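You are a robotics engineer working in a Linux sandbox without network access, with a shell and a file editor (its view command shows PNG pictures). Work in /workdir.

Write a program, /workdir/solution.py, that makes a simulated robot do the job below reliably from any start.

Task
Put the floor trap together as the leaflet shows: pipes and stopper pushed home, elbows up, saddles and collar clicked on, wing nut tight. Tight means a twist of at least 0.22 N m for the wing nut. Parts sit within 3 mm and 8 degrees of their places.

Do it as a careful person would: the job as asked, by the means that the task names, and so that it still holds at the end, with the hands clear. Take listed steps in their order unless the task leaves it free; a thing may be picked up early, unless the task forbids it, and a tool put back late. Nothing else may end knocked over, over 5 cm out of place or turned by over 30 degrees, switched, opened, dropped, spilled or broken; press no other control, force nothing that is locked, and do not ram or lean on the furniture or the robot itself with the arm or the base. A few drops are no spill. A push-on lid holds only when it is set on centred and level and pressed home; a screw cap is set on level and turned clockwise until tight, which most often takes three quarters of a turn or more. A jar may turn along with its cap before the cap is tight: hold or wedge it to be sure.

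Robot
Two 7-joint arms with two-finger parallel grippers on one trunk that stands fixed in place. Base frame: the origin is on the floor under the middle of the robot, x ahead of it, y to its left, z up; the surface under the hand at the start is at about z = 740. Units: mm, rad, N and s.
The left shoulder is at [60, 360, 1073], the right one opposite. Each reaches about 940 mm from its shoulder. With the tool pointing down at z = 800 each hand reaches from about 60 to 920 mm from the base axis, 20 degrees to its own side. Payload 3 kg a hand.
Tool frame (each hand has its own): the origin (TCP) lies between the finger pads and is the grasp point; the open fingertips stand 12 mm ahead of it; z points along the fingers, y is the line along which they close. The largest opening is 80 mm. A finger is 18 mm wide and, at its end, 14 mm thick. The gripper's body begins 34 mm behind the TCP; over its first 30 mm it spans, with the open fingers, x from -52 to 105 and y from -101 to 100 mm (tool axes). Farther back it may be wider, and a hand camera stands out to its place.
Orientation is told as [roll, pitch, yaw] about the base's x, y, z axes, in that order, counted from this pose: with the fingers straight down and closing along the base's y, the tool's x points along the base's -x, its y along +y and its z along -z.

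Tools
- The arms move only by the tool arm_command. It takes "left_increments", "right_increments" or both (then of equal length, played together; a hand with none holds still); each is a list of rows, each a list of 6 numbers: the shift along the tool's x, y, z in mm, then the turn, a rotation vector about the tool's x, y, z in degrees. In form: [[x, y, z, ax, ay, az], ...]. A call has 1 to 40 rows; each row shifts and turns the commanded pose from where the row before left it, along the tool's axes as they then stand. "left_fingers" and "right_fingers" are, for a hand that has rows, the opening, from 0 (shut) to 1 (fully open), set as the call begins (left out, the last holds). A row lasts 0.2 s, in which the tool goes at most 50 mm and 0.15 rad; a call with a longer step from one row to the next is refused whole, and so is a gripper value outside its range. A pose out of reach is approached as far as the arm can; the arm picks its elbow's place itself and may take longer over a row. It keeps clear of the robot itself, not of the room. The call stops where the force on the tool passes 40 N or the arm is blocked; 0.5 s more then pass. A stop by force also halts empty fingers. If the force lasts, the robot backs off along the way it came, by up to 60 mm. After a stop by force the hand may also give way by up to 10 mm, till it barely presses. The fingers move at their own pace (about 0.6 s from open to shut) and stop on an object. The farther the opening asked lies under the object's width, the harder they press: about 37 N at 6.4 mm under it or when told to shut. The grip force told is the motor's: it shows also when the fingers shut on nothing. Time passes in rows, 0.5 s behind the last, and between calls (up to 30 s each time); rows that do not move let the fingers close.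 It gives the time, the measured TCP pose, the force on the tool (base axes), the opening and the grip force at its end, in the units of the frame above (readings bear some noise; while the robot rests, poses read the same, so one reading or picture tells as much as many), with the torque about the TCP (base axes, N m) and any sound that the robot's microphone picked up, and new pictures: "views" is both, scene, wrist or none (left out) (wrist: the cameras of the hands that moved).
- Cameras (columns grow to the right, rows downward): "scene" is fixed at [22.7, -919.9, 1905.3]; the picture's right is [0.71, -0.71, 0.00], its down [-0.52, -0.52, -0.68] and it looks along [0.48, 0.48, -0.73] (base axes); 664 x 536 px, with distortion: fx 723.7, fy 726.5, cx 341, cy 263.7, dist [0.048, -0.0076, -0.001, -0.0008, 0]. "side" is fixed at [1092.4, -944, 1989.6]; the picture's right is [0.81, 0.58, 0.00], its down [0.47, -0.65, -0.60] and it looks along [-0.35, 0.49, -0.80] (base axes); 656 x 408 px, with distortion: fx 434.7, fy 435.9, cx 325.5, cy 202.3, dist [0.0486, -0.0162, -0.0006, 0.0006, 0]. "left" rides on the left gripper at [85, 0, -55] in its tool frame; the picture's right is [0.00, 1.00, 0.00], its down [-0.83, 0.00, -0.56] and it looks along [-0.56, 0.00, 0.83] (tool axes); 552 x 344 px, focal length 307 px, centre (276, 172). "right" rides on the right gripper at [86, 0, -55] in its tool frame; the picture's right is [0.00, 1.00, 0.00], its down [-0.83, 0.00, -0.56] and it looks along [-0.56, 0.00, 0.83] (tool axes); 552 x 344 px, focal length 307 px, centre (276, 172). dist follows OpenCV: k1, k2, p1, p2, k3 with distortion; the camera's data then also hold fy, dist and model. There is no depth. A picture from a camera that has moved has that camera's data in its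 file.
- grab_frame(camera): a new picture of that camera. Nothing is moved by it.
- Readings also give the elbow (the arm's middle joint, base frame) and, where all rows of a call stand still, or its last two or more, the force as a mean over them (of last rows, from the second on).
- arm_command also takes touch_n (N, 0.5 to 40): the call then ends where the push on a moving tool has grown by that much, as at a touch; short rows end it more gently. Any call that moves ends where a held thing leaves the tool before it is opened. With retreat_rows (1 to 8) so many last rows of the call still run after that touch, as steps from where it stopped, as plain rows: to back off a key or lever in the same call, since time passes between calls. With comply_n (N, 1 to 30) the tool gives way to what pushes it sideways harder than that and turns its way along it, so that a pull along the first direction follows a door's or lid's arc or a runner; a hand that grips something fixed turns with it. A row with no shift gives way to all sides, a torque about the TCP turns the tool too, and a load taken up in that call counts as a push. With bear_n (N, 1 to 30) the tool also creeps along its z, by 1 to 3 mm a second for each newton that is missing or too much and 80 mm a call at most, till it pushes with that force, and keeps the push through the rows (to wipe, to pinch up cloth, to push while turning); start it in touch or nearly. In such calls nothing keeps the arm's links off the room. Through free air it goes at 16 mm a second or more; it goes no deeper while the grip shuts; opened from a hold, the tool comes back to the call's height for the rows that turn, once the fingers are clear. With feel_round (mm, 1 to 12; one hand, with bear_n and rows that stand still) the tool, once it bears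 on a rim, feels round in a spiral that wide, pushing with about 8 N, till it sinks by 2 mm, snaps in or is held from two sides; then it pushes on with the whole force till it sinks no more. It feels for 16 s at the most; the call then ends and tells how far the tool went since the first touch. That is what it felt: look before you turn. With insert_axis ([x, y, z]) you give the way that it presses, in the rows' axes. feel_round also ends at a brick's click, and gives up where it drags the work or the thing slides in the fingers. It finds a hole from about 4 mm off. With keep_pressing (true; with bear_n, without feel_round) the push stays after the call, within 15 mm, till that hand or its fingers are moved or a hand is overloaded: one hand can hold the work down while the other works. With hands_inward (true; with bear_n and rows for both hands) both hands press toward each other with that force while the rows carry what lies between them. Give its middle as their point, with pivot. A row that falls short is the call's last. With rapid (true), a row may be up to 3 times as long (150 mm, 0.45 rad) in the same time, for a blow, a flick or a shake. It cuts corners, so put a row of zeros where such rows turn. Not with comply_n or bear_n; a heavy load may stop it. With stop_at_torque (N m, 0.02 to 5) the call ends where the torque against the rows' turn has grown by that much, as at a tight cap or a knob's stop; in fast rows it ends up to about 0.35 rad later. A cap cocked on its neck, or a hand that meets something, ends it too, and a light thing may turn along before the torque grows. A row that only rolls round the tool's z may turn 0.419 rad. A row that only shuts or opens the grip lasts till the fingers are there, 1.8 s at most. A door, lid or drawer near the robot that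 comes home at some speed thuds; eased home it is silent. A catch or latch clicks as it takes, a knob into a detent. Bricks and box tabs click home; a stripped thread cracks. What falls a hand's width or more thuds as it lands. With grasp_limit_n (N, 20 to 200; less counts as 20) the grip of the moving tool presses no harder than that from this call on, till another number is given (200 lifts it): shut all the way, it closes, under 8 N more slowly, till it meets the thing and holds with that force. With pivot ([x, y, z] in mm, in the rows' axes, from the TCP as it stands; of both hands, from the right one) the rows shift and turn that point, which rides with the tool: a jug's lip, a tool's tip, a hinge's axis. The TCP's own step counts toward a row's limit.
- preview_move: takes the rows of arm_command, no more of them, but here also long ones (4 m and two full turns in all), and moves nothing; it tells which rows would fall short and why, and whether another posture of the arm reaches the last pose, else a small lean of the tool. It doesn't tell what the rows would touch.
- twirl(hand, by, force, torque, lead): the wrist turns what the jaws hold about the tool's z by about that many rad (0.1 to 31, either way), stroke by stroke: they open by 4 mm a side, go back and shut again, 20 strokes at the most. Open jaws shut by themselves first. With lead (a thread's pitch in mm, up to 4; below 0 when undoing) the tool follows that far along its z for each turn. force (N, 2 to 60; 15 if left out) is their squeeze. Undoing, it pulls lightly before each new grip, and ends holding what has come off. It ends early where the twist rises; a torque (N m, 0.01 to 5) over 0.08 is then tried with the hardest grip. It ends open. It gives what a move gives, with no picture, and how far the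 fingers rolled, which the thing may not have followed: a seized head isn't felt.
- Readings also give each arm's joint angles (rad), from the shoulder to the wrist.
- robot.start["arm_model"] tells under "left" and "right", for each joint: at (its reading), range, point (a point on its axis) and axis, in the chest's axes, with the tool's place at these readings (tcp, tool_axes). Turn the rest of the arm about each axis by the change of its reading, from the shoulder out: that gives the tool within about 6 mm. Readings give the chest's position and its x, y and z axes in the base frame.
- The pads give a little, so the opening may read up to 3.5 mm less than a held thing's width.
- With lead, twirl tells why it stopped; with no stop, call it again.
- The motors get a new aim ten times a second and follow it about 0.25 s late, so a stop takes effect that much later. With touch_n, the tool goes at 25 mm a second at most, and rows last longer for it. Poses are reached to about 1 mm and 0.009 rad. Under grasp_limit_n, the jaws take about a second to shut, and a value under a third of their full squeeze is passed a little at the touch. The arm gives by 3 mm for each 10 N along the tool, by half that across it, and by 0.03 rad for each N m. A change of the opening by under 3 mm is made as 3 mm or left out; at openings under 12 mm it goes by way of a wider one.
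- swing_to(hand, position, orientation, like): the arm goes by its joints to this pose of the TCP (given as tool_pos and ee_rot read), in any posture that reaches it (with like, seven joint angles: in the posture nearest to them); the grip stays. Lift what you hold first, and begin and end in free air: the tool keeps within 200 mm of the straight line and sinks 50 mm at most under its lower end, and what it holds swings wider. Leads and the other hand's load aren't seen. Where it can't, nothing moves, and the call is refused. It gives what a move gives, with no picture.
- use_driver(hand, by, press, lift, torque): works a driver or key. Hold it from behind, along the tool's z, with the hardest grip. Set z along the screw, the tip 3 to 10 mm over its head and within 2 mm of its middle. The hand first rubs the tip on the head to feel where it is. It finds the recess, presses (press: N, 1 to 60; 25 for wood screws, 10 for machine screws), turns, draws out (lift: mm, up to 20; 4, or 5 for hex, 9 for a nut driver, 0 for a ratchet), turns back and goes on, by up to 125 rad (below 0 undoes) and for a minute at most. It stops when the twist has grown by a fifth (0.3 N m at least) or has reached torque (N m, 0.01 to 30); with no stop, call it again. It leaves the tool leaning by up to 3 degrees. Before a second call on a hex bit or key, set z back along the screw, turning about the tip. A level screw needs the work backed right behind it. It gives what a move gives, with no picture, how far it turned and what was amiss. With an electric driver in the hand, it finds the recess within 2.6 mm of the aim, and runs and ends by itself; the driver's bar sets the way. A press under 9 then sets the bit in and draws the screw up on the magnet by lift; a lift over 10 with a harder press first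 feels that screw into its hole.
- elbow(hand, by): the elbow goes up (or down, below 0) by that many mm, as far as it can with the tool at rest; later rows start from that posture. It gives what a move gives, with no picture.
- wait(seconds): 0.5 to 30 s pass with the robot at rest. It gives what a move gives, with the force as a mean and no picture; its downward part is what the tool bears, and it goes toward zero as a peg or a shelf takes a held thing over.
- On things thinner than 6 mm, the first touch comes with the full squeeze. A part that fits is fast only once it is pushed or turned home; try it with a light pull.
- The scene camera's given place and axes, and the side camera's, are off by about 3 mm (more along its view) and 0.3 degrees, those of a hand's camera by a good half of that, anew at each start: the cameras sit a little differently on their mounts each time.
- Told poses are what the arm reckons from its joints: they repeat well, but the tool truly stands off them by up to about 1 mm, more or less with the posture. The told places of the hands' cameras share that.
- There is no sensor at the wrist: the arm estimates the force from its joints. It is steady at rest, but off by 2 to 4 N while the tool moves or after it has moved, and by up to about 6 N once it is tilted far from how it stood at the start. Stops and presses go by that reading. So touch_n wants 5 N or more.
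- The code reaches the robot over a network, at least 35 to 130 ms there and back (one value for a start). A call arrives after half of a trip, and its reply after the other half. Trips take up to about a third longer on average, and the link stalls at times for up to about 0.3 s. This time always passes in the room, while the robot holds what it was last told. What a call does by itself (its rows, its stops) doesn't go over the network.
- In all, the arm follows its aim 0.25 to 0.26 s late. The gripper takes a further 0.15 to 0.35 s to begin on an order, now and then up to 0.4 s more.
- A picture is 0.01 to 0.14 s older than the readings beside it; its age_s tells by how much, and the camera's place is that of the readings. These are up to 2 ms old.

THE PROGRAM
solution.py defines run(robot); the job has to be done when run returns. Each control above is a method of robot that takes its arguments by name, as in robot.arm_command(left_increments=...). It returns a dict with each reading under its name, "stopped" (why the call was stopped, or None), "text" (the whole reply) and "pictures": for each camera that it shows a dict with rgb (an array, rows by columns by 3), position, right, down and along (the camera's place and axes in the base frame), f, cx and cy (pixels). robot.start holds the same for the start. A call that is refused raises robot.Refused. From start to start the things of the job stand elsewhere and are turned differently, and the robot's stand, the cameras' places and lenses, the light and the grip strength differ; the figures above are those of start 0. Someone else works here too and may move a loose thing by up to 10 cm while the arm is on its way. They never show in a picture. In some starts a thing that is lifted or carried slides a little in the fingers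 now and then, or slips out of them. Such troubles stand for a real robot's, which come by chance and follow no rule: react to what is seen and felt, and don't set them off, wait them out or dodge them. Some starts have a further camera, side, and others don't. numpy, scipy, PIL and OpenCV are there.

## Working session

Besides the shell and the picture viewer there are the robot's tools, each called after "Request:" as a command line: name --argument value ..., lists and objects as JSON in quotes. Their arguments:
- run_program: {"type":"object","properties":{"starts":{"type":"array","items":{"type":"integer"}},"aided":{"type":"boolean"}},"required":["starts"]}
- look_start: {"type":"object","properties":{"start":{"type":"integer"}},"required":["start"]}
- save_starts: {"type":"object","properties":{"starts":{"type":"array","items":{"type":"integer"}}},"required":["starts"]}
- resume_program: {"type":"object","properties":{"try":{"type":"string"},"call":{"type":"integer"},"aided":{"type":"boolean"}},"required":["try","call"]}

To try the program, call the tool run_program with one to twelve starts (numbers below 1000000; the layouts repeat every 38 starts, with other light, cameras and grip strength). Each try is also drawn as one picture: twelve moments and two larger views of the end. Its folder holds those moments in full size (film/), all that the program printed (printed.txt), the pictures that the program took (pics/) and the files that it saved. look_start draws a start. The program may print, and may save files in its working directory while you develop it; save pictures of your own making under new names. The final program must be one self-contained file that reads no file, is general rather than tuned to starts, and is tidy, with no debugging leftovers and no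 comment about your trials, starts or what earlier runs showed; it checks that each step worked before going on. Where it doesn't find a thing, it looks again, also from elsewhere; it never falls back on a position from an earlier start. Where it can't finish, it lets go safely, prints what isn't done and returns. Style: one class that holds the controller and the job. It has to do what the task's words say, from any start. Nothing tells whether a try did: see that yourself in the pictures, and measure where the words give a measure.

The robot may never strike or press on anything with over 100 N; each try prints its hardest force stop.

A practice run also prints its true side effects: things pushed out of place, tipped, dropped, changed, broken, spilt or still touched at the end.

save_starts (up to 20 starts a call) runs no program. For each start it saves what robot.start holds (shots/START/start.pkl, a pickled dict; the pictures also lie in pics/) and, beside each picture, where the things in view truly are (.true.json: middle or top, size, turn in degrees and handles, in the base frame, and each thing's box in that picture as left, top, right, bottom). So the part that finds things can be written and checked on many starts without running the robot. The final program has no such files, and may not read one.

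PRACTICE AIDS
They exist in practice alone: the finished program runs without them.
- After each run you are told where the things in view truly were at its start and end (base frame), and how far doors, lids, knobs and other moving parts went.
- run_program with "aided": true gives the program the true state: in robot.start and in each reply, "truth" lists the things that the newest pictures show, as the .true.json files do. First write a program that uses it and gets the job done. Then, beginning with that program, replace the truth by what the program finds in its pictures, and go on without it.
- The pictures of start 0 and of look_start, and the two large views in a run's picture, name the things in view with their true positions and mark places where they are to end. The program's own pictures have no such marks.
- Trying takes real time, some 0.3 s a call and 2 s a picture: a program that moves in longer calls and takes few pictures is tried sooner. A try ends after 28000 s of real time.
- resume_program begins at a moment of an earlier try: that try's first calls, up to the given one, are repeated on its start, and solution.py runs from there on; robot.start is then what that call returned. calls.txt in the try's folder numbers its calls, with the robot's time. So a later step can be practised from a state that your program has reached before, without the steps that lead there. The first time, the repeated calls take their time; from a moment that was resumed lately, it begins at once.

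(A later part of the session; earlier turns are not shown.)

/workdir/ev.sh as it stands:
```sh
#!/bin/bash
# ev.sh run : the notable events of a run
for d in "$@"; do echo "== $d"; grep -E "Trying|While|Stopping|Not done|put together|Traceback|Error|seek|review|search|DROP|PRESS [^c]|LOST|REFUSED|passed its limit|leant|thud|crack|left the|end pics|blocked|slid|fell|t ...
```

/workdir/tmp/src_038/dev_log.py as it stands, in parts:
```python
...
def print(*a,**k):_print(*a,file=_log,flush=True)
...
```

Request:
run_program --starts '[100,101,102,103,104,105,106,107,108,109,110,111]'

```text
start 100: the program ran to its end; ended at 1509 s after 801 calls; force stops 0; side effects: none; picture: runs/039_start100/film.png
truly, at the start (base frame, mm): test bung middle [526.0, 147.0, 756.0], turned -9.0 degrees; test bung middle [825.0, 100.0, 756.0], turned -114.0 degrees; test bung middle [823.0, -116.0, 756.0], turned 43.0 degrees; siphon baffle middle [732.0, -355.0, 787.0], turned -90.0 degrees; sealing lid middle [661.0, -545.0, 752.0], turned -15.0 degrees; inlet branch middle [521.0, 266.0, 777.0], turned -171.0 degrees; pipe saddle middle [641.0, -405.0, 748.0], turned 66.0 degrees; inlet branch middle [609.0, 305.0, 777.0], turned 180.0 degrees; pipe saddle middle [479.0, -605.0, 748.0], turned -176.0 degrees; inlet branch middle [683.0, 294.0, 777.0], turned -173.0 degrees; pipe saddle middle [850.0, -270.0, 748.0], turned -175.0 degrees; blanking stopper middle [802.0, 191.0, 763.0], turned -156.0 degrees; outlet pipe middle [768.0, 295.0, 772.0], turned -180.0 degrees; riser collar middle [862.0, -475.0, 759.0], turned 54.0 degrees; wing nut middle [491.0, -379.0, 750.0], turned 97.0 degrees
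truly, at the end (base frame, mm): test bung middle [519.0, -172.0, 831.0], turned -90.0 degrees; test bung middle [693.0, 69.0, 832.0], turned 91.0 degrees; test bung middle [694.0, -228.0, 832.0], turned -91.0 degrees; siphon baffle middle [669.0, -80.0, 830.0], turned 90.0 degrees; sealing lid middle [645.0, -81.0, 892.0], turned 15.0 degrees; inlet branch middle [548.0, -150.0, 791.0], turned -54.0 degrees; pipe saddle middle [677.0, 18.0, 784.0], turned 72.0 degrees; inlet branch middle [682.0, 34.0, 791.0], turned 162.0 degrees; pipe saddle middle [562.0, -141.0, 784.0], turned -144.0 degrees; inlet branch middle [682.0, -194.0, 791.0], turned 18.0 degrees; pipe saddle middle [677.0, -178.0, 784.0], turned -72.0 degrees; blanking stopper middle [580.0, -33.0, 777.0], turned -126.0 degrees; outlet pipe middle [754.0, -80.0, 814.0], turned 90.0 degrees; riser collar middle [645.0, -80.0, 868.0], turned -106.0 degrees; wing nut middle [645.0, -80.0, 915.0], turned 16.0 degrees

start 101: the program ran to its end; ended at 1764 s after 851 calls; force stops 1, the hardest at 46 N; side effects: none; picture: runs/039_start101/film.png
truly, at the start (base frame, mm): test bung middle [692.0, 538.0, 756.0], turned 95.0 degrees; test bung middle [552.0, 260.0, 756.0], turned -84.0 degrees; test bung middle [817.0, 112.0, 756.0], turned 171.0 degrees; siphon baffle middle [731.0, -255.0, 787.0], turned -90.0 degrees; sealing lid middle [615.0, -449.0, 752.0], turned 85.0 degrees; inlet branch middle [492.0, 421.0, 777.0], turned -173.0 degrees; pipe saddle middle [542.0, -184.0, 769.0], turned 90.0 degrees; inlet branch middle [598.0, 381.0, 777.0], turned 175.0 degrees; pipe saddle middle [820.0, -75.0, 748.0], turned 26.0 degrees; inlet branch middle [684.0,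 404.0, 777.0], turned -171.0 degrees; pipe saddle middle [587.0, -306.0, 748.0], turned -79.0 degrees; blanking stopper middle [811.0, 275.0, 763.0], turned 170.0 degrees; outlet pipe middle [768.0, 395.0, 772.0], turned -180.0 degrees; riser collar middle [922.0, -385.0, 759.0], turned 173.0 degrees; wing nut middle [512.0, -334.0, 750.0], turned -90.0 degrees
truly, at the end (base frame, mm): test bung middle [692.0, 538.0, 756.0], turned 95.0 degrees; test bung middle [552.0, 260.0, 756.0], turned -84.0 degrees; test bung middle [817.0, 112.0, 756.0], turned 171.0 degrees; siphon baffle middle [669.0, 20.0, 830.0], turned -90.0 degrees; sealing lid middle [615.0, -449.0, 752.0], turned 85.0 degrees; inlet branch middle [548.0, -50.0, 791.0], turned -54.0 degrees; pipe saddle middle [677.0, 118.0, 784.0], turned -108.0 degrees; inlet branch middle [682.0, -94.0, 791.0], turned 18.0 degrees; pipe saddle middle [677.0, -78.0, 784.0], turned -72.0 degrees; inlet branch middle [682.0, 133.0, 791.0], turned 162.0 degrees; pipe saddle middle [562.0, -41.0, 785.0], turned 36.0 degrees; blanking stopper middle [580.0, 67.0, 777.0], turned -126.0 degrees; outlet pipe middle [754.0, 20.0, 814.0], turned 90.0 degrees; riser collar middle [922.0, -385.0, 759.0], turned 173.0 degrees; wing nut middle [512.0, -334.0, 750.0], turned -90.0 degrees

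start 102: the program ran to its end; ended at 1630 s after 876 calls; force stops 0; side effects: none; picture: runs/039_start102/film.png
truly, at the start (base frame, mm): test bung middle [693.0, 242.0, 756.0], turned -105.0 degrees; test bung middle [781.0, 203.0, 756.0], turned 120.0 degrees; test bung middle [528.0, 267.0, 756.0], turned 160.0 degrees; siphon baffle middle [731.0, -255.0, 787.0], turned -90.0 degrees; sealing lid middle [599.0, -265.0, 752.0], turned 169.0 degrees; inlet branch middle [492.0, 383.0, 777.0], turned 174.0 degrees; pipe saddle middle [461.0, -337.0, 748.0], turned 27.0 degrees; inlet branch middle [611.0, 343.0, 777.0], turned 179.0 degrees; pipe saddle middle [583.0, -436.0, 748.0], turned 88.0 degrees; inlet branch middle [683.0, 361.0, 777.0], turned -179.0 degrees; pipe saddle middle [783.0, -175.0, 748.0], turned 151.0 degrees; blanking stopper middle [781.0, 288.0, 763.0], turned -168.0 degrees; outlet pipe middle [768.0, 395.0, 772.0], turned -180.0 degrees; riser collar middle [774.0, -421.0, 759.0], turned 164.0 degrees; wing nut middle [492.0, -223.0, 750.0], turned 173.0 degrees
truly, at the end (base frame, mm): test bung middle [518.0, -72.0, 831.0], turned 94.0 degrees; test bung middle [694.0, -129.0, 832.0], turned -90.0 degrees; test bung middle [694.0, 168.0, 832.0], turned 91.0 degrees; siphon baffle middle [669.0, 20.0, 830.0], turned 90.0 degrees; sealing lid middle [646.0, 19.0, 892.0], turned 137.0 degrees; inlet branch middle [548.0, -50.0, 791.0], turned -54.0 degrees; pipe saddle middle [677.0, 118.0, 784.0], turned -108.0 degrees; inlet branch middle [682.0, -94.0, 791.0], turned 18.0 degrees; pipe saddle middle [562.0, -41.0, 784.0], turned -144.0 degrees; inlet branch middle [682.0, 133.0, 791.0],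 turned 162.0 degrees; pipe saddle middle [677.0, -78.0, 784.0], turned 108.0 degrees; blanking stopper middle [580.0, 67.0, 777.0], turned -126.0 degrees; outlet pipe middle [754.0, 20.0, 814.0], turned 90.0 degrees; riser collar middle [645.0, 20.0, 868.0], turned -137.0 degrees; wing nut middle [645.0, 20.0, 915.0], turned 90.0 degrees

start 103: the program ran to its end; ended at 1889 s after 996 calls; force stops 0; side effects: none; picture: runs/039_start103/film.png
truly, at the start (base frame, mm): test bung middle [470.0, 271.0, 756.0], turned -131.0 degrees; test bung middle [566.0, 298.0, 756.0], turned -51.0 degrees; test bung middle [878.0, 304.0, 756.0], turned 169.0 degrees; siphon baffle middle [731.0, -255.0, 787.0], turned -90.0 degrees; sealing lid middle [494.0, -486.0, 752.0], turned -22.0 degrees; inlet branch middle [503.0, 419.0, 777.0], turned -160.0 degrees; pipe saddle middle [466.0, -145.0, 769.0], turned -8.0 degrees; inlet branch middle [606.0, 428.0, 777.0], turned -180.0 degrees; pipe saddle middle [633.0, -352.0, 748.0], turned 41.0 degrees; inlet branch middle [681.0, 369.0, 777.0], turned -169.0 degrees; pipe saddle middle [526.0, -262.0, 748.0], turned -161.0 degrees; blanking stopper middle [756.0, 295.0, 763.0], turned 180.0 degrees; outlet pipe middle [768.0, 395.0, 772.0], turned -180.0 degrees; riser collar middle [885.0, -336.0, 759.0], turned -150.0 degrees; wing nut middle [637.0, -218.0, 750.0], turned -125.0 degrees
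truly, at the end (base frame, mm): test bung middle [519.0, -72.0, 831.0], turned 90.0 degrees; test bung middle [694.0, -129.0, 832.0], turned -92.0 degrees; test bung middle [693.0, 168.0, 831.0], turned -90.0 degrees; siphon baffle middle [669.0, 19.0, 830.0], turned 90.0 degrees; sealing lid middle [646.0, 20.0, 892.0], turned -24.0 degrees; inlet branch middle [548.0, -50.0, 791.0], turned -54.0 degrees; pipe saddle middle [562.0, -41.0, 784.0], turned 36.0 degrees; inlet branch middle [682.0, 133.0, 791.0], turned 162.0 degrees; pipe saddle middle [677.0, 118.0, 784.0], turned 72.0 degrees; inlet branch middle [682.0, -94.0, 791.0], turned 18.0 degrees; pipe saddle middle [677.0, -78.0, 784.0], turned -72.0 degrees; blanking stopper middle [580.0, 67.0, 777.0], turned -126.0 degrees; outlet pipe middle [754.0, 20.0, 814.0], turned 90.0 degrees; riser collar middle [645.0, 20.0, 868.0], turned -92.0 degrees; wing nut middle [645.0, 20.0, 915.0], turned -63.0 degrees

start 104: the program ran to its end; ended at 1508 s after 830 calls; force stops 0; side effects: none; picture: runs/039_start104/film.png
truly, at the start (base frame, mm): test bung middle [577.0, 134.0, 756.0], turned -10.0 degrees; test bung middle [852.0, 41.0, 756.0], turned 96.0 degrees; test bung middle [685.0, 112.0, 756.0], turned 162.0 degrees; siphon baffle middle [781.0, -405.0, 787.0], turned -90.0 degrees; sealing lid middle [642.0, -607.0, 752.0], turned 20.0 degrees; inlet branch middle [557.0, 268.0, 777.0], turned -171.0 degrees; pipe saddle middle [591.0, -410.0, 748.0], turned -5.0 degrees; inlet branch middle [661.0, 220.0, 777.0], turned -180.0 degrees; pipe saddle middle [698.0, -464.0, 748.0], turned -57.0 degrees; inlet branch middle [734.0, 262.0, 777.0], turned 175.0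 degrees; pipe saddle middle [879.0, -186.0, 748.0], turned 83.0 degrees; blanking stopper middle [872.0, 115.0, 763.0], turned -154.0 degrees; outlet pipe middle [818.0, 244.0, 772.0], turned -180.0 degrees; riser collar middle [853.0, -595.0, 759.0], turned -25.0 degrees; wing nut middle [670.0, -375.0, 750.0], turned 131.0 degrees
truly, at the end (base frame, mm): test bung middle [569.0, -222.0, 832.0], turned 92.0 degrees; test bung middle [744.0, -278.0, 831.0], turned -88.0 degrees; test bung middle [744.0, 18.0, 831.0], turned 90.0 degrees; siphon baffle middle [719.0, -130.0, 830.0], turned 90.0 degrees; sealing lid middle [696.0, -130.0, 892.0], turned 47.0 degrees; inlet branch middle [598.0, -200.0, 791.0], turned -54.0 degrees; pipe saddle middle [727.0, -228.0, 784.0], turned -72.0 degrees; inlet branch middle [732.0, -244.0, 791.0], turned 18.0 degrees; pipe saddle middle [727.0, -32.0, 784.0], turned 72.0 degrees; inlet branch middle [732.0, -17.0, 791.0], turned 162.0 degrees; pipe saddle middle [612.0, -191.0, 784.0], turned -144.0 degrees; blanking stopper middle [630.0, -83.0, 777.0], turned -126.0 degrees; outlet pipe middle [804.0, -130.0, 814.0], turned 90.0 degrees; riser collar middle [695.0, -130.0, 868.0], turned -67.0 degrees; wing nut middle [695.0, -130.0, 915.0], turned 175.0 degrees

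start 105: the program ran to its end; ended at 1481 s after 815 calls; force stops 0; side effects: none; picture: runs/039_start105/film.png
truly, at the start (base frame, mm): test bung middle [800.0, 75.0, 756.0], turned 37.0 degrees; test bung middle [787.0, -29.0, 756.0], turned 139.0 degrees; test bung middle [904.0, 192.0, 756.0], turned 47.0 degrees; siphon baffle middle [732.0, -355.0, 787.0], turned -90.0 degrees; sealing lid middle [621.0, -544.0, 752.0], turned 139.0 degrees; inlet branch middle [522.0, 261.0, 777.0], turned -173.0 degrees; pipe saddle middle [817.0, -191.0, 748.0], turned 83.0 degrees; inlet branch middle [602.0, 268.0, 777.0], turned 178.0 degrees; pipe saddle middle [553.0, -385.0, 748.0], turned -2.0 degrees; inlet branch middle [688.0, 181.0, 777.0], turned 170.0 degrees; pipe saddle middle [826.0, -285.0, 748.0], turned 174.0 degrees; blanking stopper middle [774.0, 195.0, 763.0], turned 172.0 degrees; outlet pipe middle [768.0, 295.0, 772.0], turned -180.0 degrees; riser collar middle [890.0, -481.0, 759.0], turned 38.0 degrees; wing nut middle [479.0, -511.0, 750.0], turned 112.0 degrees
truly, at the end (base frame, mm): test bung middle [693.0, -228.0, 831.0], turned -91.0 degrees; test bung middle [520.0, -172.0, 831.0], turned -89.0 degrees; test bung middle [693.0, 69.0, 831.0], turned 90.0 degrees; siphon baffle middle [669.0, -80.0, 830.0], turned 90.0 degrees; sealing lid middle [645.0, -80.0, 892.0], turned -163.0 degrees; inlet branch middle [548.0, -150.0, 791.0], turned -54.0 degrees; pipe saddle middle [677.0, -178.0, 784.0], turned -72.0 degrees; inlet branch middle [682.0, 34.0, 791.0], turned 162.0 degrees; pipe saddle middle [562.0, -141.0, 784.0], turned -144.0 degrees; inlet branch middle [682.0, -194.0, 791.0],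 turned 18.0 degrees; pipe saddle middle [677.0, 18.0, 784.0], turned 72.0 degrees; blanking stopper middle [580.0, -33.0, 777.0], turned -126.0 degrees; outlet pipe middle [754.0, -80.0, 814.0], turned 90.0 degrees; riser collar middle [645.0, -80.0, 868.0], turned 75.0 degrees; wing nut middle [645.0, -80.0, 915.0], turned 68.0 degrees

start 106: the program ran to its end; ended at 1843 s after 976 calls; force stops 0; side effects: none; picture: runs/039_start106/film.png
truly, at the start (base frame, mm): test bung middle [607.0, 490.0, 756.0], turned 143.0 degrees; test bung middle [892.0, 228.0, 756.0], turned 143.0 degrees; test bung middle [710.0, 220.0, 756.0], turned -105.0 degrees; siphon baffle middle [782.0, -305.0, 787.0], turned -90.0 degrees; sealing lid middle [576.0, -535.0, 752.0], turned -87.0 degrees; inlet branch middle [552.0, 316.0, 777.0], turned 164.0 degrees; pipe saddle middle [721.0, -533.0, 748.0], turned 154.0 degrees; inlet branch middle [632.0, 361.0, 777.0], turned -178.0 degrees; pipe saddle middle [866.0, -292.0, 748.0], turned 8.0 degrees; inlet branch middle [723.0, 334.0, 777.0], turned 170.0 degrees; pipe saddle middle [883.0, -109.0, 748.0], turned -53.0 degrees; blanking stopper middle [881.0, 148.0, 763.0], turned -176.0 degrees; outlet pipe middle [818.0, 345.0, 772.0], turned -180.0 degrees; riser collar middle [865.0, -484.0, 759.0], turned 131.0 degrees; wing nut middle [512.0, -209.0, 750.0], turned 105.0 degrees
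truly, at the end (base frame, mm): test bung middle [569.0, -122.0, 831.0], turned 91.0 degrees; test bung middle [744.0, 118.0, 832.0], turned 90.0 degrees; test bung middle [743.0, -179.0, 831.0], turned -90.0 degrees; siphon baffle middle [719.0, -30.0, 830.0], turned 90.0 degrees; sealing lid middle [695.0, -30.0, 892.0], turned 152.0 degrees; inlet branch middle [598.0, -100.0, 791.0], turned -54.0 degrees; pipe saddle middle [612.0, -91.0, 784.0], turned 36.0 degrees; inlet branch middle [732.0, 84.0, 791.0], turned 162.0 degrees; pipe saddle middle [727.0, 68.0, 784.0], turned 72.0 degrees; inlet branch middle [732.0, -144.0, 791.0], turned 18.0 degrees; pipe saddle middle [727.0, -128.0, 784.0], turned -72.0 degrees; blanking stopper middle [630.0, 17.0, 777.0], turned -126.0 degrees; outlet pipe middle [804.0, -30.0, 814.0], turned 90.0 degrees; riser collar middle [695.0, -30.0, 868.0], turned 169.0 degrees; wing nut middle [695.0, -30.0, 915.0], turned 103.0 degrees

start 107: the program ran to its end; ended at 1851 s after 1023 calls; force stops 1, the hardest at 40 N; side effects: none; picture: runs/039_start107/film.png
truly, at the start (base frame, mm): test bung middle [806.0, 2.0, 756.0], turned 154.0 degrees; test bung middle [578.0, 210.0, 756.0], turned -22.0 degrees; test bung middle [822.0, -173.0, 756.0], turned 13.0 degrees; siphon baffle middle [731.0, -355.0, 787.0], turned -90.0 degrees; sealing lid middle [563.0, -509.0, 752.0], turned -99.0 degrees; inlet branch middle [487.0, 312.0, 777.0], turned 179.0 degrees; pipe saddle middle [530.0, -290.0, 769.0], turned 103.0 degrees; inlet branch middle [566.0, 325.0, 777.0], turned -178.0 degrees; pipe saddle middle [685.0, -377.0, 769.0], turned 178.0 degrees; inlet branch middle [691.0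, 221.0, 777.0], turned -173.0 degrees; pipe saddle middle [833.0, -270.0, 748.0], turned -70.0 degrees; blanking stopper middle [840.0, 136.0, 763.0], turned -141.0 degrees; outlet pipe middle [768.0, 295.0, 772.0], turned -180.0 degrees; riser collar middle [738.0, -551.0, 759.0], turned -143.0 degrees; wing nut middle [597.0, -349.0, 750.0], turned 163.0 degrees
truly, at the end (base frame, mm): test bung middle [694.0, 68.0, 831.0], turned -91.0 degrees; test bung middle [519.0, -172.0, 831.0], turned -90.0 degrees; test bung middle [692.0, -228.0, 831.0], turned -93.0 degrees; siphon baffle middle [669.0, -81.0, 830.0], turned 90.0 degrees; sealing lid middle [645.0, -80.0, 892.0], turned -11.0 degrees; inlet branch middle [548.0, -150.0, 791.0], turned -54.0 degrees; pipe saddle middle [677.0, 18.0, 784.0], turned 72.0 degrees; inlet branch middle [682.0, 33.0, 791.0], turned 162.0 degrees; pipe saddle middle [562.0, -141.0, 784.0], turned 36.0 degrees; inlet branch middle [682.0, -194.0, 791.0], turned 18.0 degrees; pipe saddle middle [677.0, -178.0, 784.0], turned 108.0 degrees; blanking stopper middle [580.0, -33.0, 777.0], turned -126.0 degrees; outlet pipe middle [754.0, -80.0, 814.0], turned 90.0 degrees; riser collar middle [645.0, -80.0, 868.0], turned -46.0 degrees; wing nut middle [645.0, -80.0, 915.0], turned -169.0 degrees

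start 108: the program ran to its end; ended at 1832 s after 960 calls; force stops 0; side effects: none; picture: runs/039_start108/film.png
truly, at the start (base frame, mm): test bung middle [510.0, 169.0, 756.0], turned 32.0 degrees; test bung middle [911.0, 241.0, 756.0], turned 32.0 degrees; test bung middle [827.0, 11.0, 756.0], turned 41.0 degrees; siphon baffle middle [731.0, -355.0, 787.0], turned -90.0 degrees; sealing lid middle [641.0, -575.0, 752.0], turned 108.0 degrees; inlet branch middle [500.0, 290.0, 777.0], turned -177.0 degrees; pipe saddle middle [547.0, -414.0, 748.0], turned 174.0 degrees; inlet branch middle [599.0, 312.0, 777.0], turned -175.0 degrees; pipe saddle middle [451.0, -319.0, 748.0], turned -148.0 degrees; inlet branch middle [679.0, 255.0, 777.0], turned 168.0 degrees; pipe saddle middle [824.0, -197.0, 748.0], turned 176.0 degrees; blanking stopper middle [844.0, 116.0, 763.0], turned 178.0 degrees; outlet pipe middle [768.0, 295.0, 772.0], turned -180.0 degrees; riser collar middle [801.0, -518.0, 759.0], turned 176.0 degrees; wing nut middle [518.0, -604.0, 750.0], turned 20.0 degrees
truly, at the end (base frame, mm): test bung middle [694.0, 68.0, 831.0], turned 88.0 degrees; test bung middle [519.0, -172.0, 831.0], turned 89.0 degrees; test bung middle [694.0, -229.0, 832.0], turned 95.0 degrees; siphon baffle middle [669.0, -80.0, 830.0], turned 90.0 degrees; sealing lid middle [645.0, -80.0, 892.0], turned 134.0 degrees; inlet branch middle [548.0, -150.0, 791.0], turned -54.0 degrees; pipe saddle middle [562.0, -141.0, 784.0], turned -144.0 degrees; inlet branch middle [682.0, 33.0, 791.0], turned 162.0 degrees; pipe saddle middle [677.0, 18.0, 784.0], turned -108.0 degrees; inlet branch middle [682.0, -194.0, 791.0],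 turned 18.0 degrees; pipe saddle middle [677.0, -178.0, 784.0], turned -71.0 degrees; blanking stopper middle [580.0, -33.0, 777.0], turned -126.0 degrees; outlet pipe middle [754.0, -80.0, 814.0], turned 90.0 degrees; riser collar middle [645.0, -80.0, 868.0], turned 133.0 degrees; wing nut middle [645.0, -80.0, 915.0], turned 171.0 degrees

start 109: the program ran to its end; ended at 1881 s after 974 calls; force stops 0; side effects: none; picture: runs/039_start109/film.png
truly, at the start (base frame, mm): test bung middle [549.0, 192.0, 756.0], turned 90.0 degrees; test bung middle [791.0, 27.0, 756.0], turned -55.0 degrees; test bung middle [804.0, -179.0, 756.0], turned -136.0 degrees; siphon baffle middle [732.0, -355.0, 787.0], turned -90.0 degrees; sealing lid middle [596.0, -549.0, 752.0], turned 175.0 degrees; inlet branch middle [495.0, 328.0, 777.0], turned -172.0 degrees; pipe saddle middle [530.0, -363.0, 748.0], turned 175.0 degrees; inlet branch middle [589.0, 306.0, 777.0], turned 172.0 degrees; pipe saddle middle [597.0, -457.0, 748.0], turned -97.0 degrees; inlet branch middle [685.0, 283.0, 777.0], turned -176.0 degrees; pipe saddle middle [634.0, -355.0, 748.0], turned -146.0 degrees; blanking stopper middle [802.0, 127.0, 763.0], turned 176.0 degrees; outlet pipe middle [768.0, 295.0, 772.0], turned -180.0 degrees; riser collar middle [895.0, -484.0, 759.0], turned 15.0 degrees; wing nut middle [467.0, -301.0, 750.0], turned 42.0 degrees
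truly, at the end (base frame, mm): test bung middle [519.0, -172.0, 831.0], turned -92.0 degrees; test bung middle [693.0, 68.0, 831.0], turned -90.0 degrees; test bung middle [694.0, -229.0, 831.0], turned 92.0 degrees; siphon baffle middle [669.0, -81.0, 830.0], turned 90.0 degrees; sealing lid middle [645.0, -81.0, 892.0], turned -131.0 degrees; inlet branch middle [548.0, -150.0, 791.0], turned -54.0 degrees; pipe saddle middle [677.0, 18.0, 784.0], turned 72.0 degrees; inlet branch middle [682.0, 34.0, 791.0], turned 162.0 degrees; pipe saddle middle [562.0, -141.0, 784.0], turned 36.0 degrees; inlet branch middle [682.0, -194.0, 791.0], turned 18.0 degrees; pipe saddle middle [677.0, -178.0, 784.0], turned -72.0 degrees; blanking stopper middle [580.0, -33.0, 777.0], turned -126.0 degrees; outlet pipe middle [754.0, -80.0, 814.0], turned -90.0 degrees; riser collar middle [645.0, -80.0, 868.0], turned 54.0 degrees; wing nut middle [645.0, -80.0, 915.0], turned -65.0 degrees

start 110: the program ran to its end; ended at 1838 s after 972 calls; force stops 0; side effects: none; picture: runs/039_start110/film.png
truly, at the start (base frame, mm): test bung middle [669.0, 236.0, 756.0], turned 14.0 degrees; test bung middle [816.0, 92.0, 756.0], turned -165.0 degrees; test bung middle [536.0, 210.0, 756.0], turned 15.0 degrees; siphon baffle middle [731.0, -305.0, 787.0], turned -90.0 degrees; sealing lid middle [611.0, -538.0, 752.0], turned -93.0 degrees; inlet branch middle [510.0, 371.0, 777.0], turned 160.0 degrees; pipe saddle middle [706.0, -423.0, 748.0], turned 158.0 degrees; inlet branch middle [608.0, 369.0, 777.0], turned -176.0 degrees; pipe saddle middle [603.0, -328.0, 748.0], turned -168.0 degrees; inlet branch middle [683.0, 348.0, 777.0], turned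 177.0 degrees; pipe saddle middle [811.0, -54.0, 748.0], turned -156.0 degrees; blanking stopper middle [786.0, 191.0, 763.0], turned -154.0 degrees; outlet pipe middle [768.0, 345.0, 772.0], turned -180.0 degrees; riser collar middle [847.0, -403.0, 759.0], turned -61.0 degrees; wing nut middle [549.0, -427.0, 750.0], turned -168.0 degrees
truly, at the end (base frame, mm): test bung middle [693.0, 118.0, 831.0], turned 91.0 degrees; test bung middle [694.0, -179.0, 831.0], turned 88.0 degrees; test bung middle [518.0, -122.0, 831.0], turned -90.0 degrees; siphon baffle middle [669.0, -30.0, 830.0], turned 90.0 degrees; sealing lid middle [646.0, -30.0, 892.0], turned -65.0 degrees; inlet branch middle [548.0, -100.0, 791.0], turned -54.0 degrees; pipe saddle middle [562.0, -91.0, 784.0], turned -144.0 degrees; inlet branch middle [682.0, 83.0, 791.0], turned 162.0 degrees; pipe saddle middle [677.0, 68.0, 784.0], turned -108.0 degrees; inlet branch middle [682.0, -144.0, 791.0], turned 18.0 degrees; pipe saddle middle [677.0, -128.0, 784.0], turned -72.0 degrees; blanking stopper middle [580.0, 17.0, 777.0], turned -126.0 degrees; outlet pipe middle [754.0, -30.0, 814.0], turned 90.0 degrees; riser collar middle [645.0, -30.0, 868.0], turned -102.0 degrees; wing nut middle [645.0, -30.0, 915.0], turned 164.0 degrees

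start 111: the program ran to its end; ended at 1394 s after 763 calls; force stops 0; side effects: none; picture: runs/039_start111/film.png
truly, at the start (base frame, mm): test bung middle [821.0, 164.0, 756.0], turned 23.0 degrees; test bung middle [511.0, 336.0, 756.0], turned -92.0 degrees; test bung middle [850.0, 472.0, 756.0], turned 19.0 degrees; siphon baffle middle [731.0, -205.0, 787.0], turned -90.0 degrees; sealing lid middle [527.0, -431.0, 752.0], turned 119.0 degrees; inlet branch middle [507.0, 488.0, 777.0], turned -172.0 degrees; pipe saddle middle [791.0, -71.0, 748.0], turned -107.0 degrees; inlet branch middle [599.0, 480.0, 777.0], turned -170.0 degrees; pipe saddle middle [814.0, -233.0, 748.0], turned -34.0 degrees; inlet branch middle [689.0, 397.0, 777.0], turned 176.0 degrees; pipe saddle middle [607.0, -142.0, 769.0], turned -107.0 degrees; blanking stopper middle [827.0, 312.0, 763.0], turned 145.0 degrees; outlet pipe middle [768.0, 445.0, 772.0], turned -180.0 degrees; riser collar middle [743.0, -380.0, 759.0], turned 25.0 degrees; wing nut middle [524.0, -296.0, 750.0], turned -167.0 degrees
truly, at the end (base frame, mm): test bung middle [694.0, -78.0, 831.0], turned 90.0 degrees; test bung middle [694.0, 219.0, 832.0], turned 88.0 degrees; test bung middle [519.0, -22.0, 831.0], turned 90.0 degrees; siphon baffle middle [669.0, 70.0, 830.0], turned 90.0 degrees; sealing lid middle [645.0, 70.0, 893.0], turned -33.0 degrees; inlet branch middle [548.0, 0.0, 791.0], turned -54.0 degrees; pipe saddle middle [677.0, -28.0, 784.0], turned -72.0 degrees; inlet branch middle [682.0, 183.0, 791.0], turned 162.0 degrees; pipe saddle middle [562.0, 9.0, 784.0], turned -144.0 degrees; inlet branch middle [682.0, -44.0, 791.0], turned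 18.0 degrees; pipe saddle middle [677.0, 168.0, 784.0], turned -108.0 degrees; blanking stopper middle [580.0, 117.0, 777.0], turned -126.0 degrees; outlet pipe middle [754.0, 70.0, 814.0], turned 90.0 degrees; riser collar middle [645.0, 70.0, 868.0], turned -116.0 degrees; wing nut middle [645.0, 70.0, 916.0], turned -60.0 degrees
```

```bash
cd /workdir && W=110 N=24 ./ev.sh $(ls runs | grep '^039') | grep -v "search\|review lost\|^Trying again: the .* slipped\|end pics"
```

```text
== 039_start100
Trying again: the bung is not where it was.
#120 t268 seek bung [810. -38. 756.] tilt 1
The floor trap is put together.
== 039_start101
 #108 arm_command r [ 731.3 -255.3 854.1] w9.0 row 2 (right): the held thing left the tool 
#169 t366 seek baffle [ 727. -258. 786.] tilt 2
 #179 arm_command r [689.8 -19.8 996.9] w9.0 row 16 (right): the held thing left the tool 
#242 t527 seek baffle [696. -47. 794.] tilt 24
 #277 arm_command l [767.3 392.1 808.8] w0.0 row 1 (left): the held thing left the tool 
#336 t730 seek outlet [768. 414. 771.] tilt 0
 #361 arm_command l [791.8 20.2 818.6] w55.0 row 1 (left): F passed its limit at 46 N 
#447 t918 PRESS branch r cost 1.6 lean 45
 #672 arm_command r [563.3 -41. 911.7] w0.0 row 19 (right): the held thing left the tool 
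== 039_start102
 lea[945 7 873] lid[ 598 -265 752] bra[611 344 776] bra[491 384 776] bra[682 361 776] out[767 395 771] sto[781
#155 t346 seek saddle [ 460. -337. 748.] tilt 1
#313 t652 PRESS branch r cost 1.6 lean 45
The floor trap is put together.
== 039_start103
 #172 arm_command l [687.1 517.9 846. ] w0.0 row 3 (left): the held thing left the tool 
#232 t510 seek outlet [697. 548. 767.] tilt 0
 #243 arm_command l [746.1 480.7 831.8] w0.0 row 4 (left): the held thing left the tool 
#302 t656 seek outlet [691. 526. 767.] tilt 0
Trying again: the branch is not in its place.
#447 t911 seek branch [685. -97. 790.] tilt 3
The floor trap is put together.
== 039_start104
#589 t1070 PRESS bung r cost 0.0 lean 0
The floor trap is put together.
== 039_start105
#547 t1023 PRESS bung r cost 0.0 lean 0
The floor trap is put together.
== 039_start106
#141 t319 seek saddle [ 872. -175. 747.] tilt 1
Trying again: the left hand did not get through.
#402 t816 seek branch [629. 360. 777.] tilt 1
Trying again: the saddle is not where it was.
#626 t1224 seek saddle [ 796. -572. 748.] tilt 0
The floor trap is put together.
== 039_start107
Trying again: the outlet is not where it was.
#164 t362 seek outlet [560. 51. 779.] tilt 0
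#325 t631 PRESS branch l cost 1.2 lean 60
 #461 arm_command r [ 530.3 -290.4 798.4] w27.4 row 1 (right): F passed its limit at 40 N 
Trying again: the saddle is not in its place.
#579 t1134 seek saddle [ 530. -290. 769.] tilt 1
#766 t1454 PRESS bung l cost 0.0 lean 0
The floor trap is put together.
== 039_start108
#598 t1123 PRESS branch r cost 1.6 lean 45
The floor trap is put together.
== 039_start109
 #158 arm_command r [786. -79.9 854. ] w5.0 row 6 (right): the held thing left the tool 
#223 t480 seek outlet [ 807. -146. 767.] tilt 0
#239 t523 seek bung [ 800. -191. 756.] tilt 4
 #593 arm_command r [ 563.9 -225.9 914.7] w0.0 row 21 (right): the held thing left the tool 
#656 t1286 seek saddle [ 570. -243. 781.] tilt 1
The floor trap is put together.
== 039_start110
 #109 arm_command r [ 814.7 -215.6 827. ] w0.0 row 7 (right): the held thing left the tool 
#174 t368 seek saddle [ 842. -126. 748.] tilt 1
 #305 arm_command r [549.2 95.6 922.9] w9.9 row 4 (right): the held thing left the tool 
#364 t752 seek branch [559. 133. 773.] tilt 95
#380 t806 seek bung [547. 257. 757.] tilt 1
The floor trap is put together.
== 039_start111
#233 t464 PRESS branch r cost 1.6 lean 45
The floor trap is put together.
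```

```bash
cd /workdir && ls runs | tail -13 | tr '\n' ' '; echo; sed -n '/^#6[3-9][0-9] .*TAKE/,$p' runs/039_start101/log.txt | sed 's/(the readings.*//; s/  */ /g' | cut -c1-200 | tail -40; cat runs/039_start101/printed.txt | tail -5
```

```text
038_start35 039_start100 039_start101 039_start102 039_start103 039_start104 039_start105 039_start106 039_start107 039_start108 039_start109 039_start110 039_start111 
#641 t1237 TAKE saddle r [ 587. -306. 748.] cost 12.9 w28 lean 16>75 sw [0. 0. 0.] [ 520. -500. 740.]
 seen [ 0. -0. 0.] q0.60 w 27.2
 held [-0.2 -0. 0.5 0. 0. 0. ] q 0.52/38 0.53/38
 #659 arm_command r [ 528.4 -504.8 797.5] F[ 2 -4 0] T-0.12 w27.2 row 12 (right): F changed by as much as was asked; the commanded pose now lies on the row's line, as far along 
#662 t1283 TAKE saddle r [ 520. -500. 769.] cost 0.8 w28 lean 15>15 sw [0. 0. 0.] home
 seen [ 0.1 -0.2 0.6] q0.66 w 27.2
 #672 arm_command r [563.3 -41. 911.7] F[ 0 -1 -1] T0.04 w0.0 row 19 (right): the held thing left the tool 
Trying again: the saddle slipped out of the fingers.
#715 t1386 review lost: ['saddle']
#732 t1419 search saddle 4 0.26[631 99 778][-0.6 -0.6 -0.5]
#775 t1525 search saddle 11 0.26[949 298 767][-0.4 -0.2 -0.9]
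#789 t1573 search saddle 4 0.45[1104 450 762][-0.8 0.6 -0.3]
#833 t1683 search saddle 12 0.24[932 290 772][-0. -0.9 -0.4]
#848 t1731 search saddle 4 0.34[929 276 785][0.4 0.9 0.3]
#848 t1731 seek saddle LOST
Stopping: no saddle is to be seen.
Not done: saddle, bung, bung, bung, collar, lid, nut
#851 t1764 end pics 173 cpu 266
```

```bash
cd /workdir && echo 109; sed -n '/^#223 .*seek/,/TAKE stopper/p' runs/039_start109/log.txt | sed 's/(the readings.*//; s/  */ /g' | cut -c1-160 | head -30; echo 111; sed -n '/TAKE lid/,$p' runs/039_start111/log.txt | sed 's/(the readings.*//; s/  */ /g' | cut -c1-140 | grep -v "screw . .*T-\?0.0[0-9]" | tail -42
```

```text
109
#223 t480 seek outlet [ 807. -146. 767.] tilt 0
#239 t523 search bung 4 0.92[ 800 -191 756][-0. -0. 1.]
#239 t523 seek bung [ 800. -191. 756.] tilt 4
#239 t523 TAKE outlet r [ 807. -146. 767.] cost 8.8 w50 lean 8>7 sw [0. 0. 0.] [ 820. -360. 767.]
 seen [0.3 0.1 0.1] q0.80 w 48.8
 held [-1.3 -0.2 0.5 0.1 0. 1. ] q 0.71/184 0.76/186
#256 t571 TAKE outlet r [ 820. -360. 767.] cost 0.9 w50 lean 3>0 sw [0. 0. 0.] home
 seen [ 0.3 -3.6 -0.3] q0.69 w 48.8
 held [-0.3 -0.2 1.7 -0. -0. -0.1] q 0.68/315 0.72/319
 seat [ 0.1 -0.1 -0.1] q0.76/171
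 held [-0. 0. 0. -0. 0. -0.1] q 0.69/314 0.73/318
 seat [ 0. -0.2 -0.1] q0.69/85
 #272 enter r [774.8 -80.6 820.1] F[ 1 -2 -3] T0.05 w48.8 row 9 (right): F changed by as much as was asked; the commanded pose now lies on the row's line, as fa
 #273 enter r [753.2 -80.6 819.4] F[ 8 0 -10] T0.03 w48.5 the right tool went since the first touch: [-0.2, -0.4, -0.3]
 ahead 0.9 True
 #277 arm_command r [752.2 -80.3 819. ] F[ 24 3 -15] T-0.19 w48.8 heard: snap
 push True calls 4 F [ 23.5 3.3 -15.4] ahead -0.1
#280 t626 TAKE stopper l [801. 127. 763.] cost 6.9 w43 lean 0>0 sw [0. 0. 0.] [600. 80. 775.]
111
 #714 screw r [643.7 70.1 926.4] F[-4 -3 0] T0.21 w17.1 
 #715 screw r [643.7 70.1 926.4] F[0 0 0] T0.20 w57.7 
 #716 screw r [645.3 70.6 925.7] F[1 1 0] T0.21 w57.7 
 #717 screw r [646. 70.3 926. ] F[1 3 0] T0.21 w17.1 
 #718 screw r [643.8 69.8 925.3] F[-3 -2 0] T0.33 w17.1 
 #719 screw r [643.8 69.8 925.3] F[1 0 0] T0.28 w57.7 
 #720 screw r [646.2 70.6 925.7] F[-1 0 -1] T0.18 w57.7 
 #721 screw r [645.5 70.3 925.5] F[-2 -1 0] T0.23 w17.1 
 #722 screw r [644.3 69.8 925. ] F[ 0 -3 1] T0.27 w17.1 
 #723 screw r [644.3 69.8 925. ] F[ 0 -1 2] T0.30 w58.3 
 #724 screw r [645.3 70.5 924.9] F[ 0 -1 0] T0.25 w58.3 
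 #725 screw r [645.8 70.2 925.1] F[ 0 -2 1] T0.24 w17.1 
 #726 screw r [644. 70.1 924.4] F[-4 -2 -1] T0.23 w17.1 
 #727 screw r [644. 70.2 924.6] F[-1 0 0] T0.21 w58.3 
 #728 screw r [645.2 69.9 924.7] F[0 1 0] T0.21 w58.3 
 #729 screw r [645.4 70. 924.4] F[ 0 1 -1] T0.30 w17.1 
 #732 screw r [645.4 69.9 923.9] F[-1 1 -1] T0.14 w58.3 
 #733 screw r [645.3 70.1 924. ] F[ 1 0 -2] T0.26 w17.1 
 #734 screw r [644.5 70. 923.3] F[ 1 -1 -1] T0.12 w17.1 
 #735 screw r [644.5 70.2 923.3] F[-1 0 0] T0.21 w58.0 
 #736 screw r [645.3 69.6 922.4] F[-1 -2 0] T0.24 w58.0 
 #737 screw r [645.5 70.1 922.9] F[-1 -1 2] T0.28 w17.1 
 #738 screw r [644.4 70. 922.4] F[-1 -3 -1] T0.22 w17.1 
 #739 screw r [644.3 70.4 922.5] F[ 0 -1 0] T0.21 w58.3 
 #740 screw r [645. 70.7 922.8] F[0 0 1] T0.15 w58.3 
 #741 screw r [645.4 70.2 922.6] F[ 0 -2 0] T0.23 w17.1 
 #743 screw r [644.4 70.9 922. ] F[ 0 -1 2] T0.11 w57.4 
 #744 screw r [645.2 70.5 921.8] F[0 1 0] T0.32 w57.4 
 #745 screw r [645.6 70.2 922.1] F[-1 0 1] T0.27 w17.1 
 #747 screw r [643.9 70.7 921.7] F[ 0 -1 2] T0.16 w57.4 
 #749 screw r [645. 70. 921.5] F[ 0 -3 0] T0.26 w17.1 
 #750 screw r [644.7 70.2 920.8] F[ 0 -2 2] T0.36 w17.1 
 #751 screw r [644.5 70.6 920.9] F[-2 1 1] T0.19 w58.3 
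 #752 screw r [645.1 70.3 920.6] F[1 3 0] T0.14 w58.3 
 #753 screw r [645.2 69.7 920.3] F[-1 2 2] T0.18 w17.1 
 #755 screw r [644.9 69.6 920.1] F[1 0 0] T0.51 w17.1 
 #756 screw r [644.9 69.6 920.1] F[1 1 0] T0.18 w17.1 
 #757 screw r [644.9 69.6 920. ] F[1 0 1] T0.72 w17.1 
 #758 screw r [644.9 69.6 920. ] F[0 0 1] T0.65 w17.1 
 tight True
The floor trap is put together.
#763 t1394 end pics 106 cpu 113
```

```bash
cd /workdir && ls runs/039_start109/ | grep -i "outlet"; ls runs/039_start109/film runs/039_start101/film; for s in 100 102 103 104 105 106 107 108 109 110 111; do echo -n "$s: "; grep "screw" runs/039_start$s/log.txt | tail -7 | sed 's/  */ /g' | awk '{for(i=1;i<=NF;i++) if($i ~ /^T-?[0-9]/) printf "%s ", $i}' ; grep -c "screw" runs/039_start$s/log.txt | tr '\n' ' '; grep screw runs/039_start$s/log.txt | tail -1 | cut -c1-45; done
```

```text
d0131_take_outlet.jpg
d0136_held_outlet.jpg
d0153_take_outlet.jpg
d0157_held_outlet.jpg
d0247_take_outlet.jpg
d0251_held_outlet.jpg
d0264_take_outlet.jpg
d0268_held_outlet.jpg
d0270_held_outlet.jpg
runs/039_start101/film:
00_0s.png
01_48s.png
02_84s.png
03_151s.png
04_278s.png
05_389s.png
06_608s.png
07_797s.png
08_988s.png
09_1217s.png
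10_1451s.png
11_1764s.png

runs/039_start109/film:
00_0s.png
01_47s.png
02_83s.png
03_157s.png
04_288s.png
05_411s.png
06_652s.png
07_858s.png
08_1057s.png
09_1313s.png
10_1535s.png
11_1881s.png
100: T0.24 T0.55 T0.52 T0.70 T0.54 T0.74 T0.63 57    #795 screw r [645.4 -80.  920.9] F[0 0 2] 
102: T0.43 T0.81 T0.50 T0.81 T0.57 T1.01 T0.69 79    #871 screw l [645.6  20.4 920.3] F[-2  0  
103: T0.31 T0.49 T0.41 T0.50 T0.32 T0.65 T0.64 65    #990 screw r [644.9  20.  921. ] F[-2  0  
104: T0.38 T0.42 T0.30 T0.72 T0.52 T0.76 T0.64 53    #824 screw r [ 695.1 -130.1  920.5] F[2 0 
105: T0.41 T0.58 T0.57 T0.76 T0.58 T1.01 T0.66 74    #809 screw r [645.  -80.  920.5] F[ 4 -2  
106: T0.34 T0.63 T0.40 T0.73 T0.60 T0.83 T0.76 63    #970 screw r [694.9 -29.7 921.2] F[-2  1 -
107: T0.34 T0.75 T0.58 T0.75 T0.60 T0.87 T0.73 125    #1017 screw r [644.5 -79.9 920.7] F[0 0 1]
108: T0.27 T0.44 T0.31 T0.58 T0.43 T0.73 T0.63 61    #954 screw r [644.8 -80.5 920.2] F[2 0 1] 
109: T0.41 T0.66 T0.57 T0.53 T0.44 T0.81 T0.64 60    #968 screw l [644.8 -80.4 920.1] F[2 2 0] 
110: T0.30 T0.69 T0.55 T0.64 T0.54 T0.76 T0.62 67    #966 screw r [645.  -30.  920.4] F[ 3 -1  
111: T0.14 T0.18 T0.07 T0.51 T0.18 T0.72 T0.65 56    #758 screw r [644.9  69.6 920. ] F[0 0 1] 
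```

View /workdir/runs/039_start109/film.png

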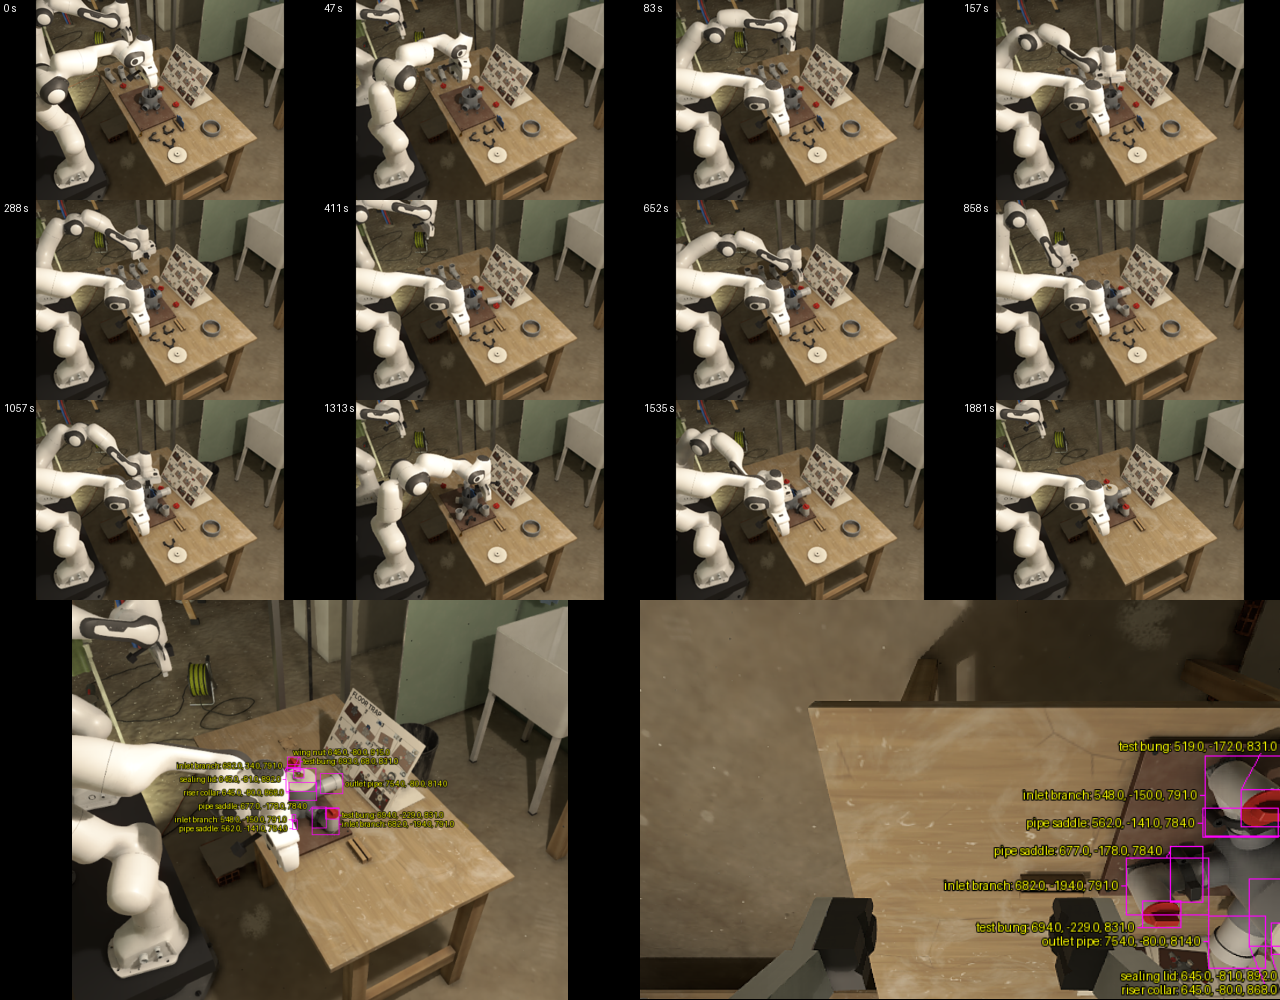

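```bash
cd /workdir && sed -n '755,764p' runs/039_start111/calls.txt; grep screw runs/039_start111/log.txt | tail -9 | cut -c1-200; cat > solution.py <<'E'
import numpy as np
def run(robot):
    def show(tag,r):
        t=[(x['name'][:4],np.round(x.get('centre',x.get('middle')),2).tolist(),round(x['yaw'],1)) for x in r.get('truth',[]) if 'nut' in x['name'] or 'lid' in x['name']]
        print(tag,'yaw %.1f'%np.degrees(r['right_ee_rot'][2]),'T',r['right_wrist_torque'],'w',r['right_gripper_width'],t,[l for l in r['text'].split('\n') if 'heard' in l])
    show('start',robot.start)
    show('hold',robot.arm_command(right_increments=[[0]*6]*3,views='wrist'))
    show('open',robot.arm_command(right_increments=[[0]*6]*4,right_fingers=.72,views='wrist'))
    show('wait',robot.wait(seconds=.5))
    show('shut',robot.arm_command(right_increments=[[0]*6]*4,right_fingers=0,views='wrist'))
    for k in range(7):
        robot.arm_command(right_increments=[[0,0,0,0,0,3]])
        show(k,robot.arm_command(right_increments=[[0]*6]*3,views='wrist'))
    show('open',robot.arm_command(right_increments=[[0]*6]*4,right_fingers=.72,views='wrist'))
E
```

```text
755 1379.8 s arm_command
756 1380.9 s wait
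757 1381.7 s arm_command
758 1382.7 s wait
759 1383.5 s arm_command
760 1385.5 s arm_command
761 1386.8 s arm_command
762 1393.2 s arm_command
763 1394.0 s arm_command
   #750 screw r [644.7  70.2 920.8] F[ 0 -2  2] T0.36 w17.1  
   #751 screw r [644.5  70.6 920.9] F[-2  1  1] T0.19 w58.3  
   #752 screw r [645.1  70.3 920.6] F[1 3 0] T0.14 w58.3  
   #753 screw r [645.2  69.7 920.3] F[-1  2  2] T0.18 w17.1  
   #754 screw r [644.9  69.5 920. ] F[0 0 0] T0.07 w16.8 row 6 (right): the torque grew by the amount asked 
   #755 screw r [644.9  69.6 920.1] F[1 0 0] T0.51 w17.1  
   #756 screw r [644.9  69.6 920.1] F[1 1 0] T0.18 w17.1  
   #757 screw r [644.9  69.6 920. ] F[1 0 1] T0.72 w17.1  
   #758 screw r [644.9  69.6 920. ] F[0 0 1] T0.65 w17.1  
```

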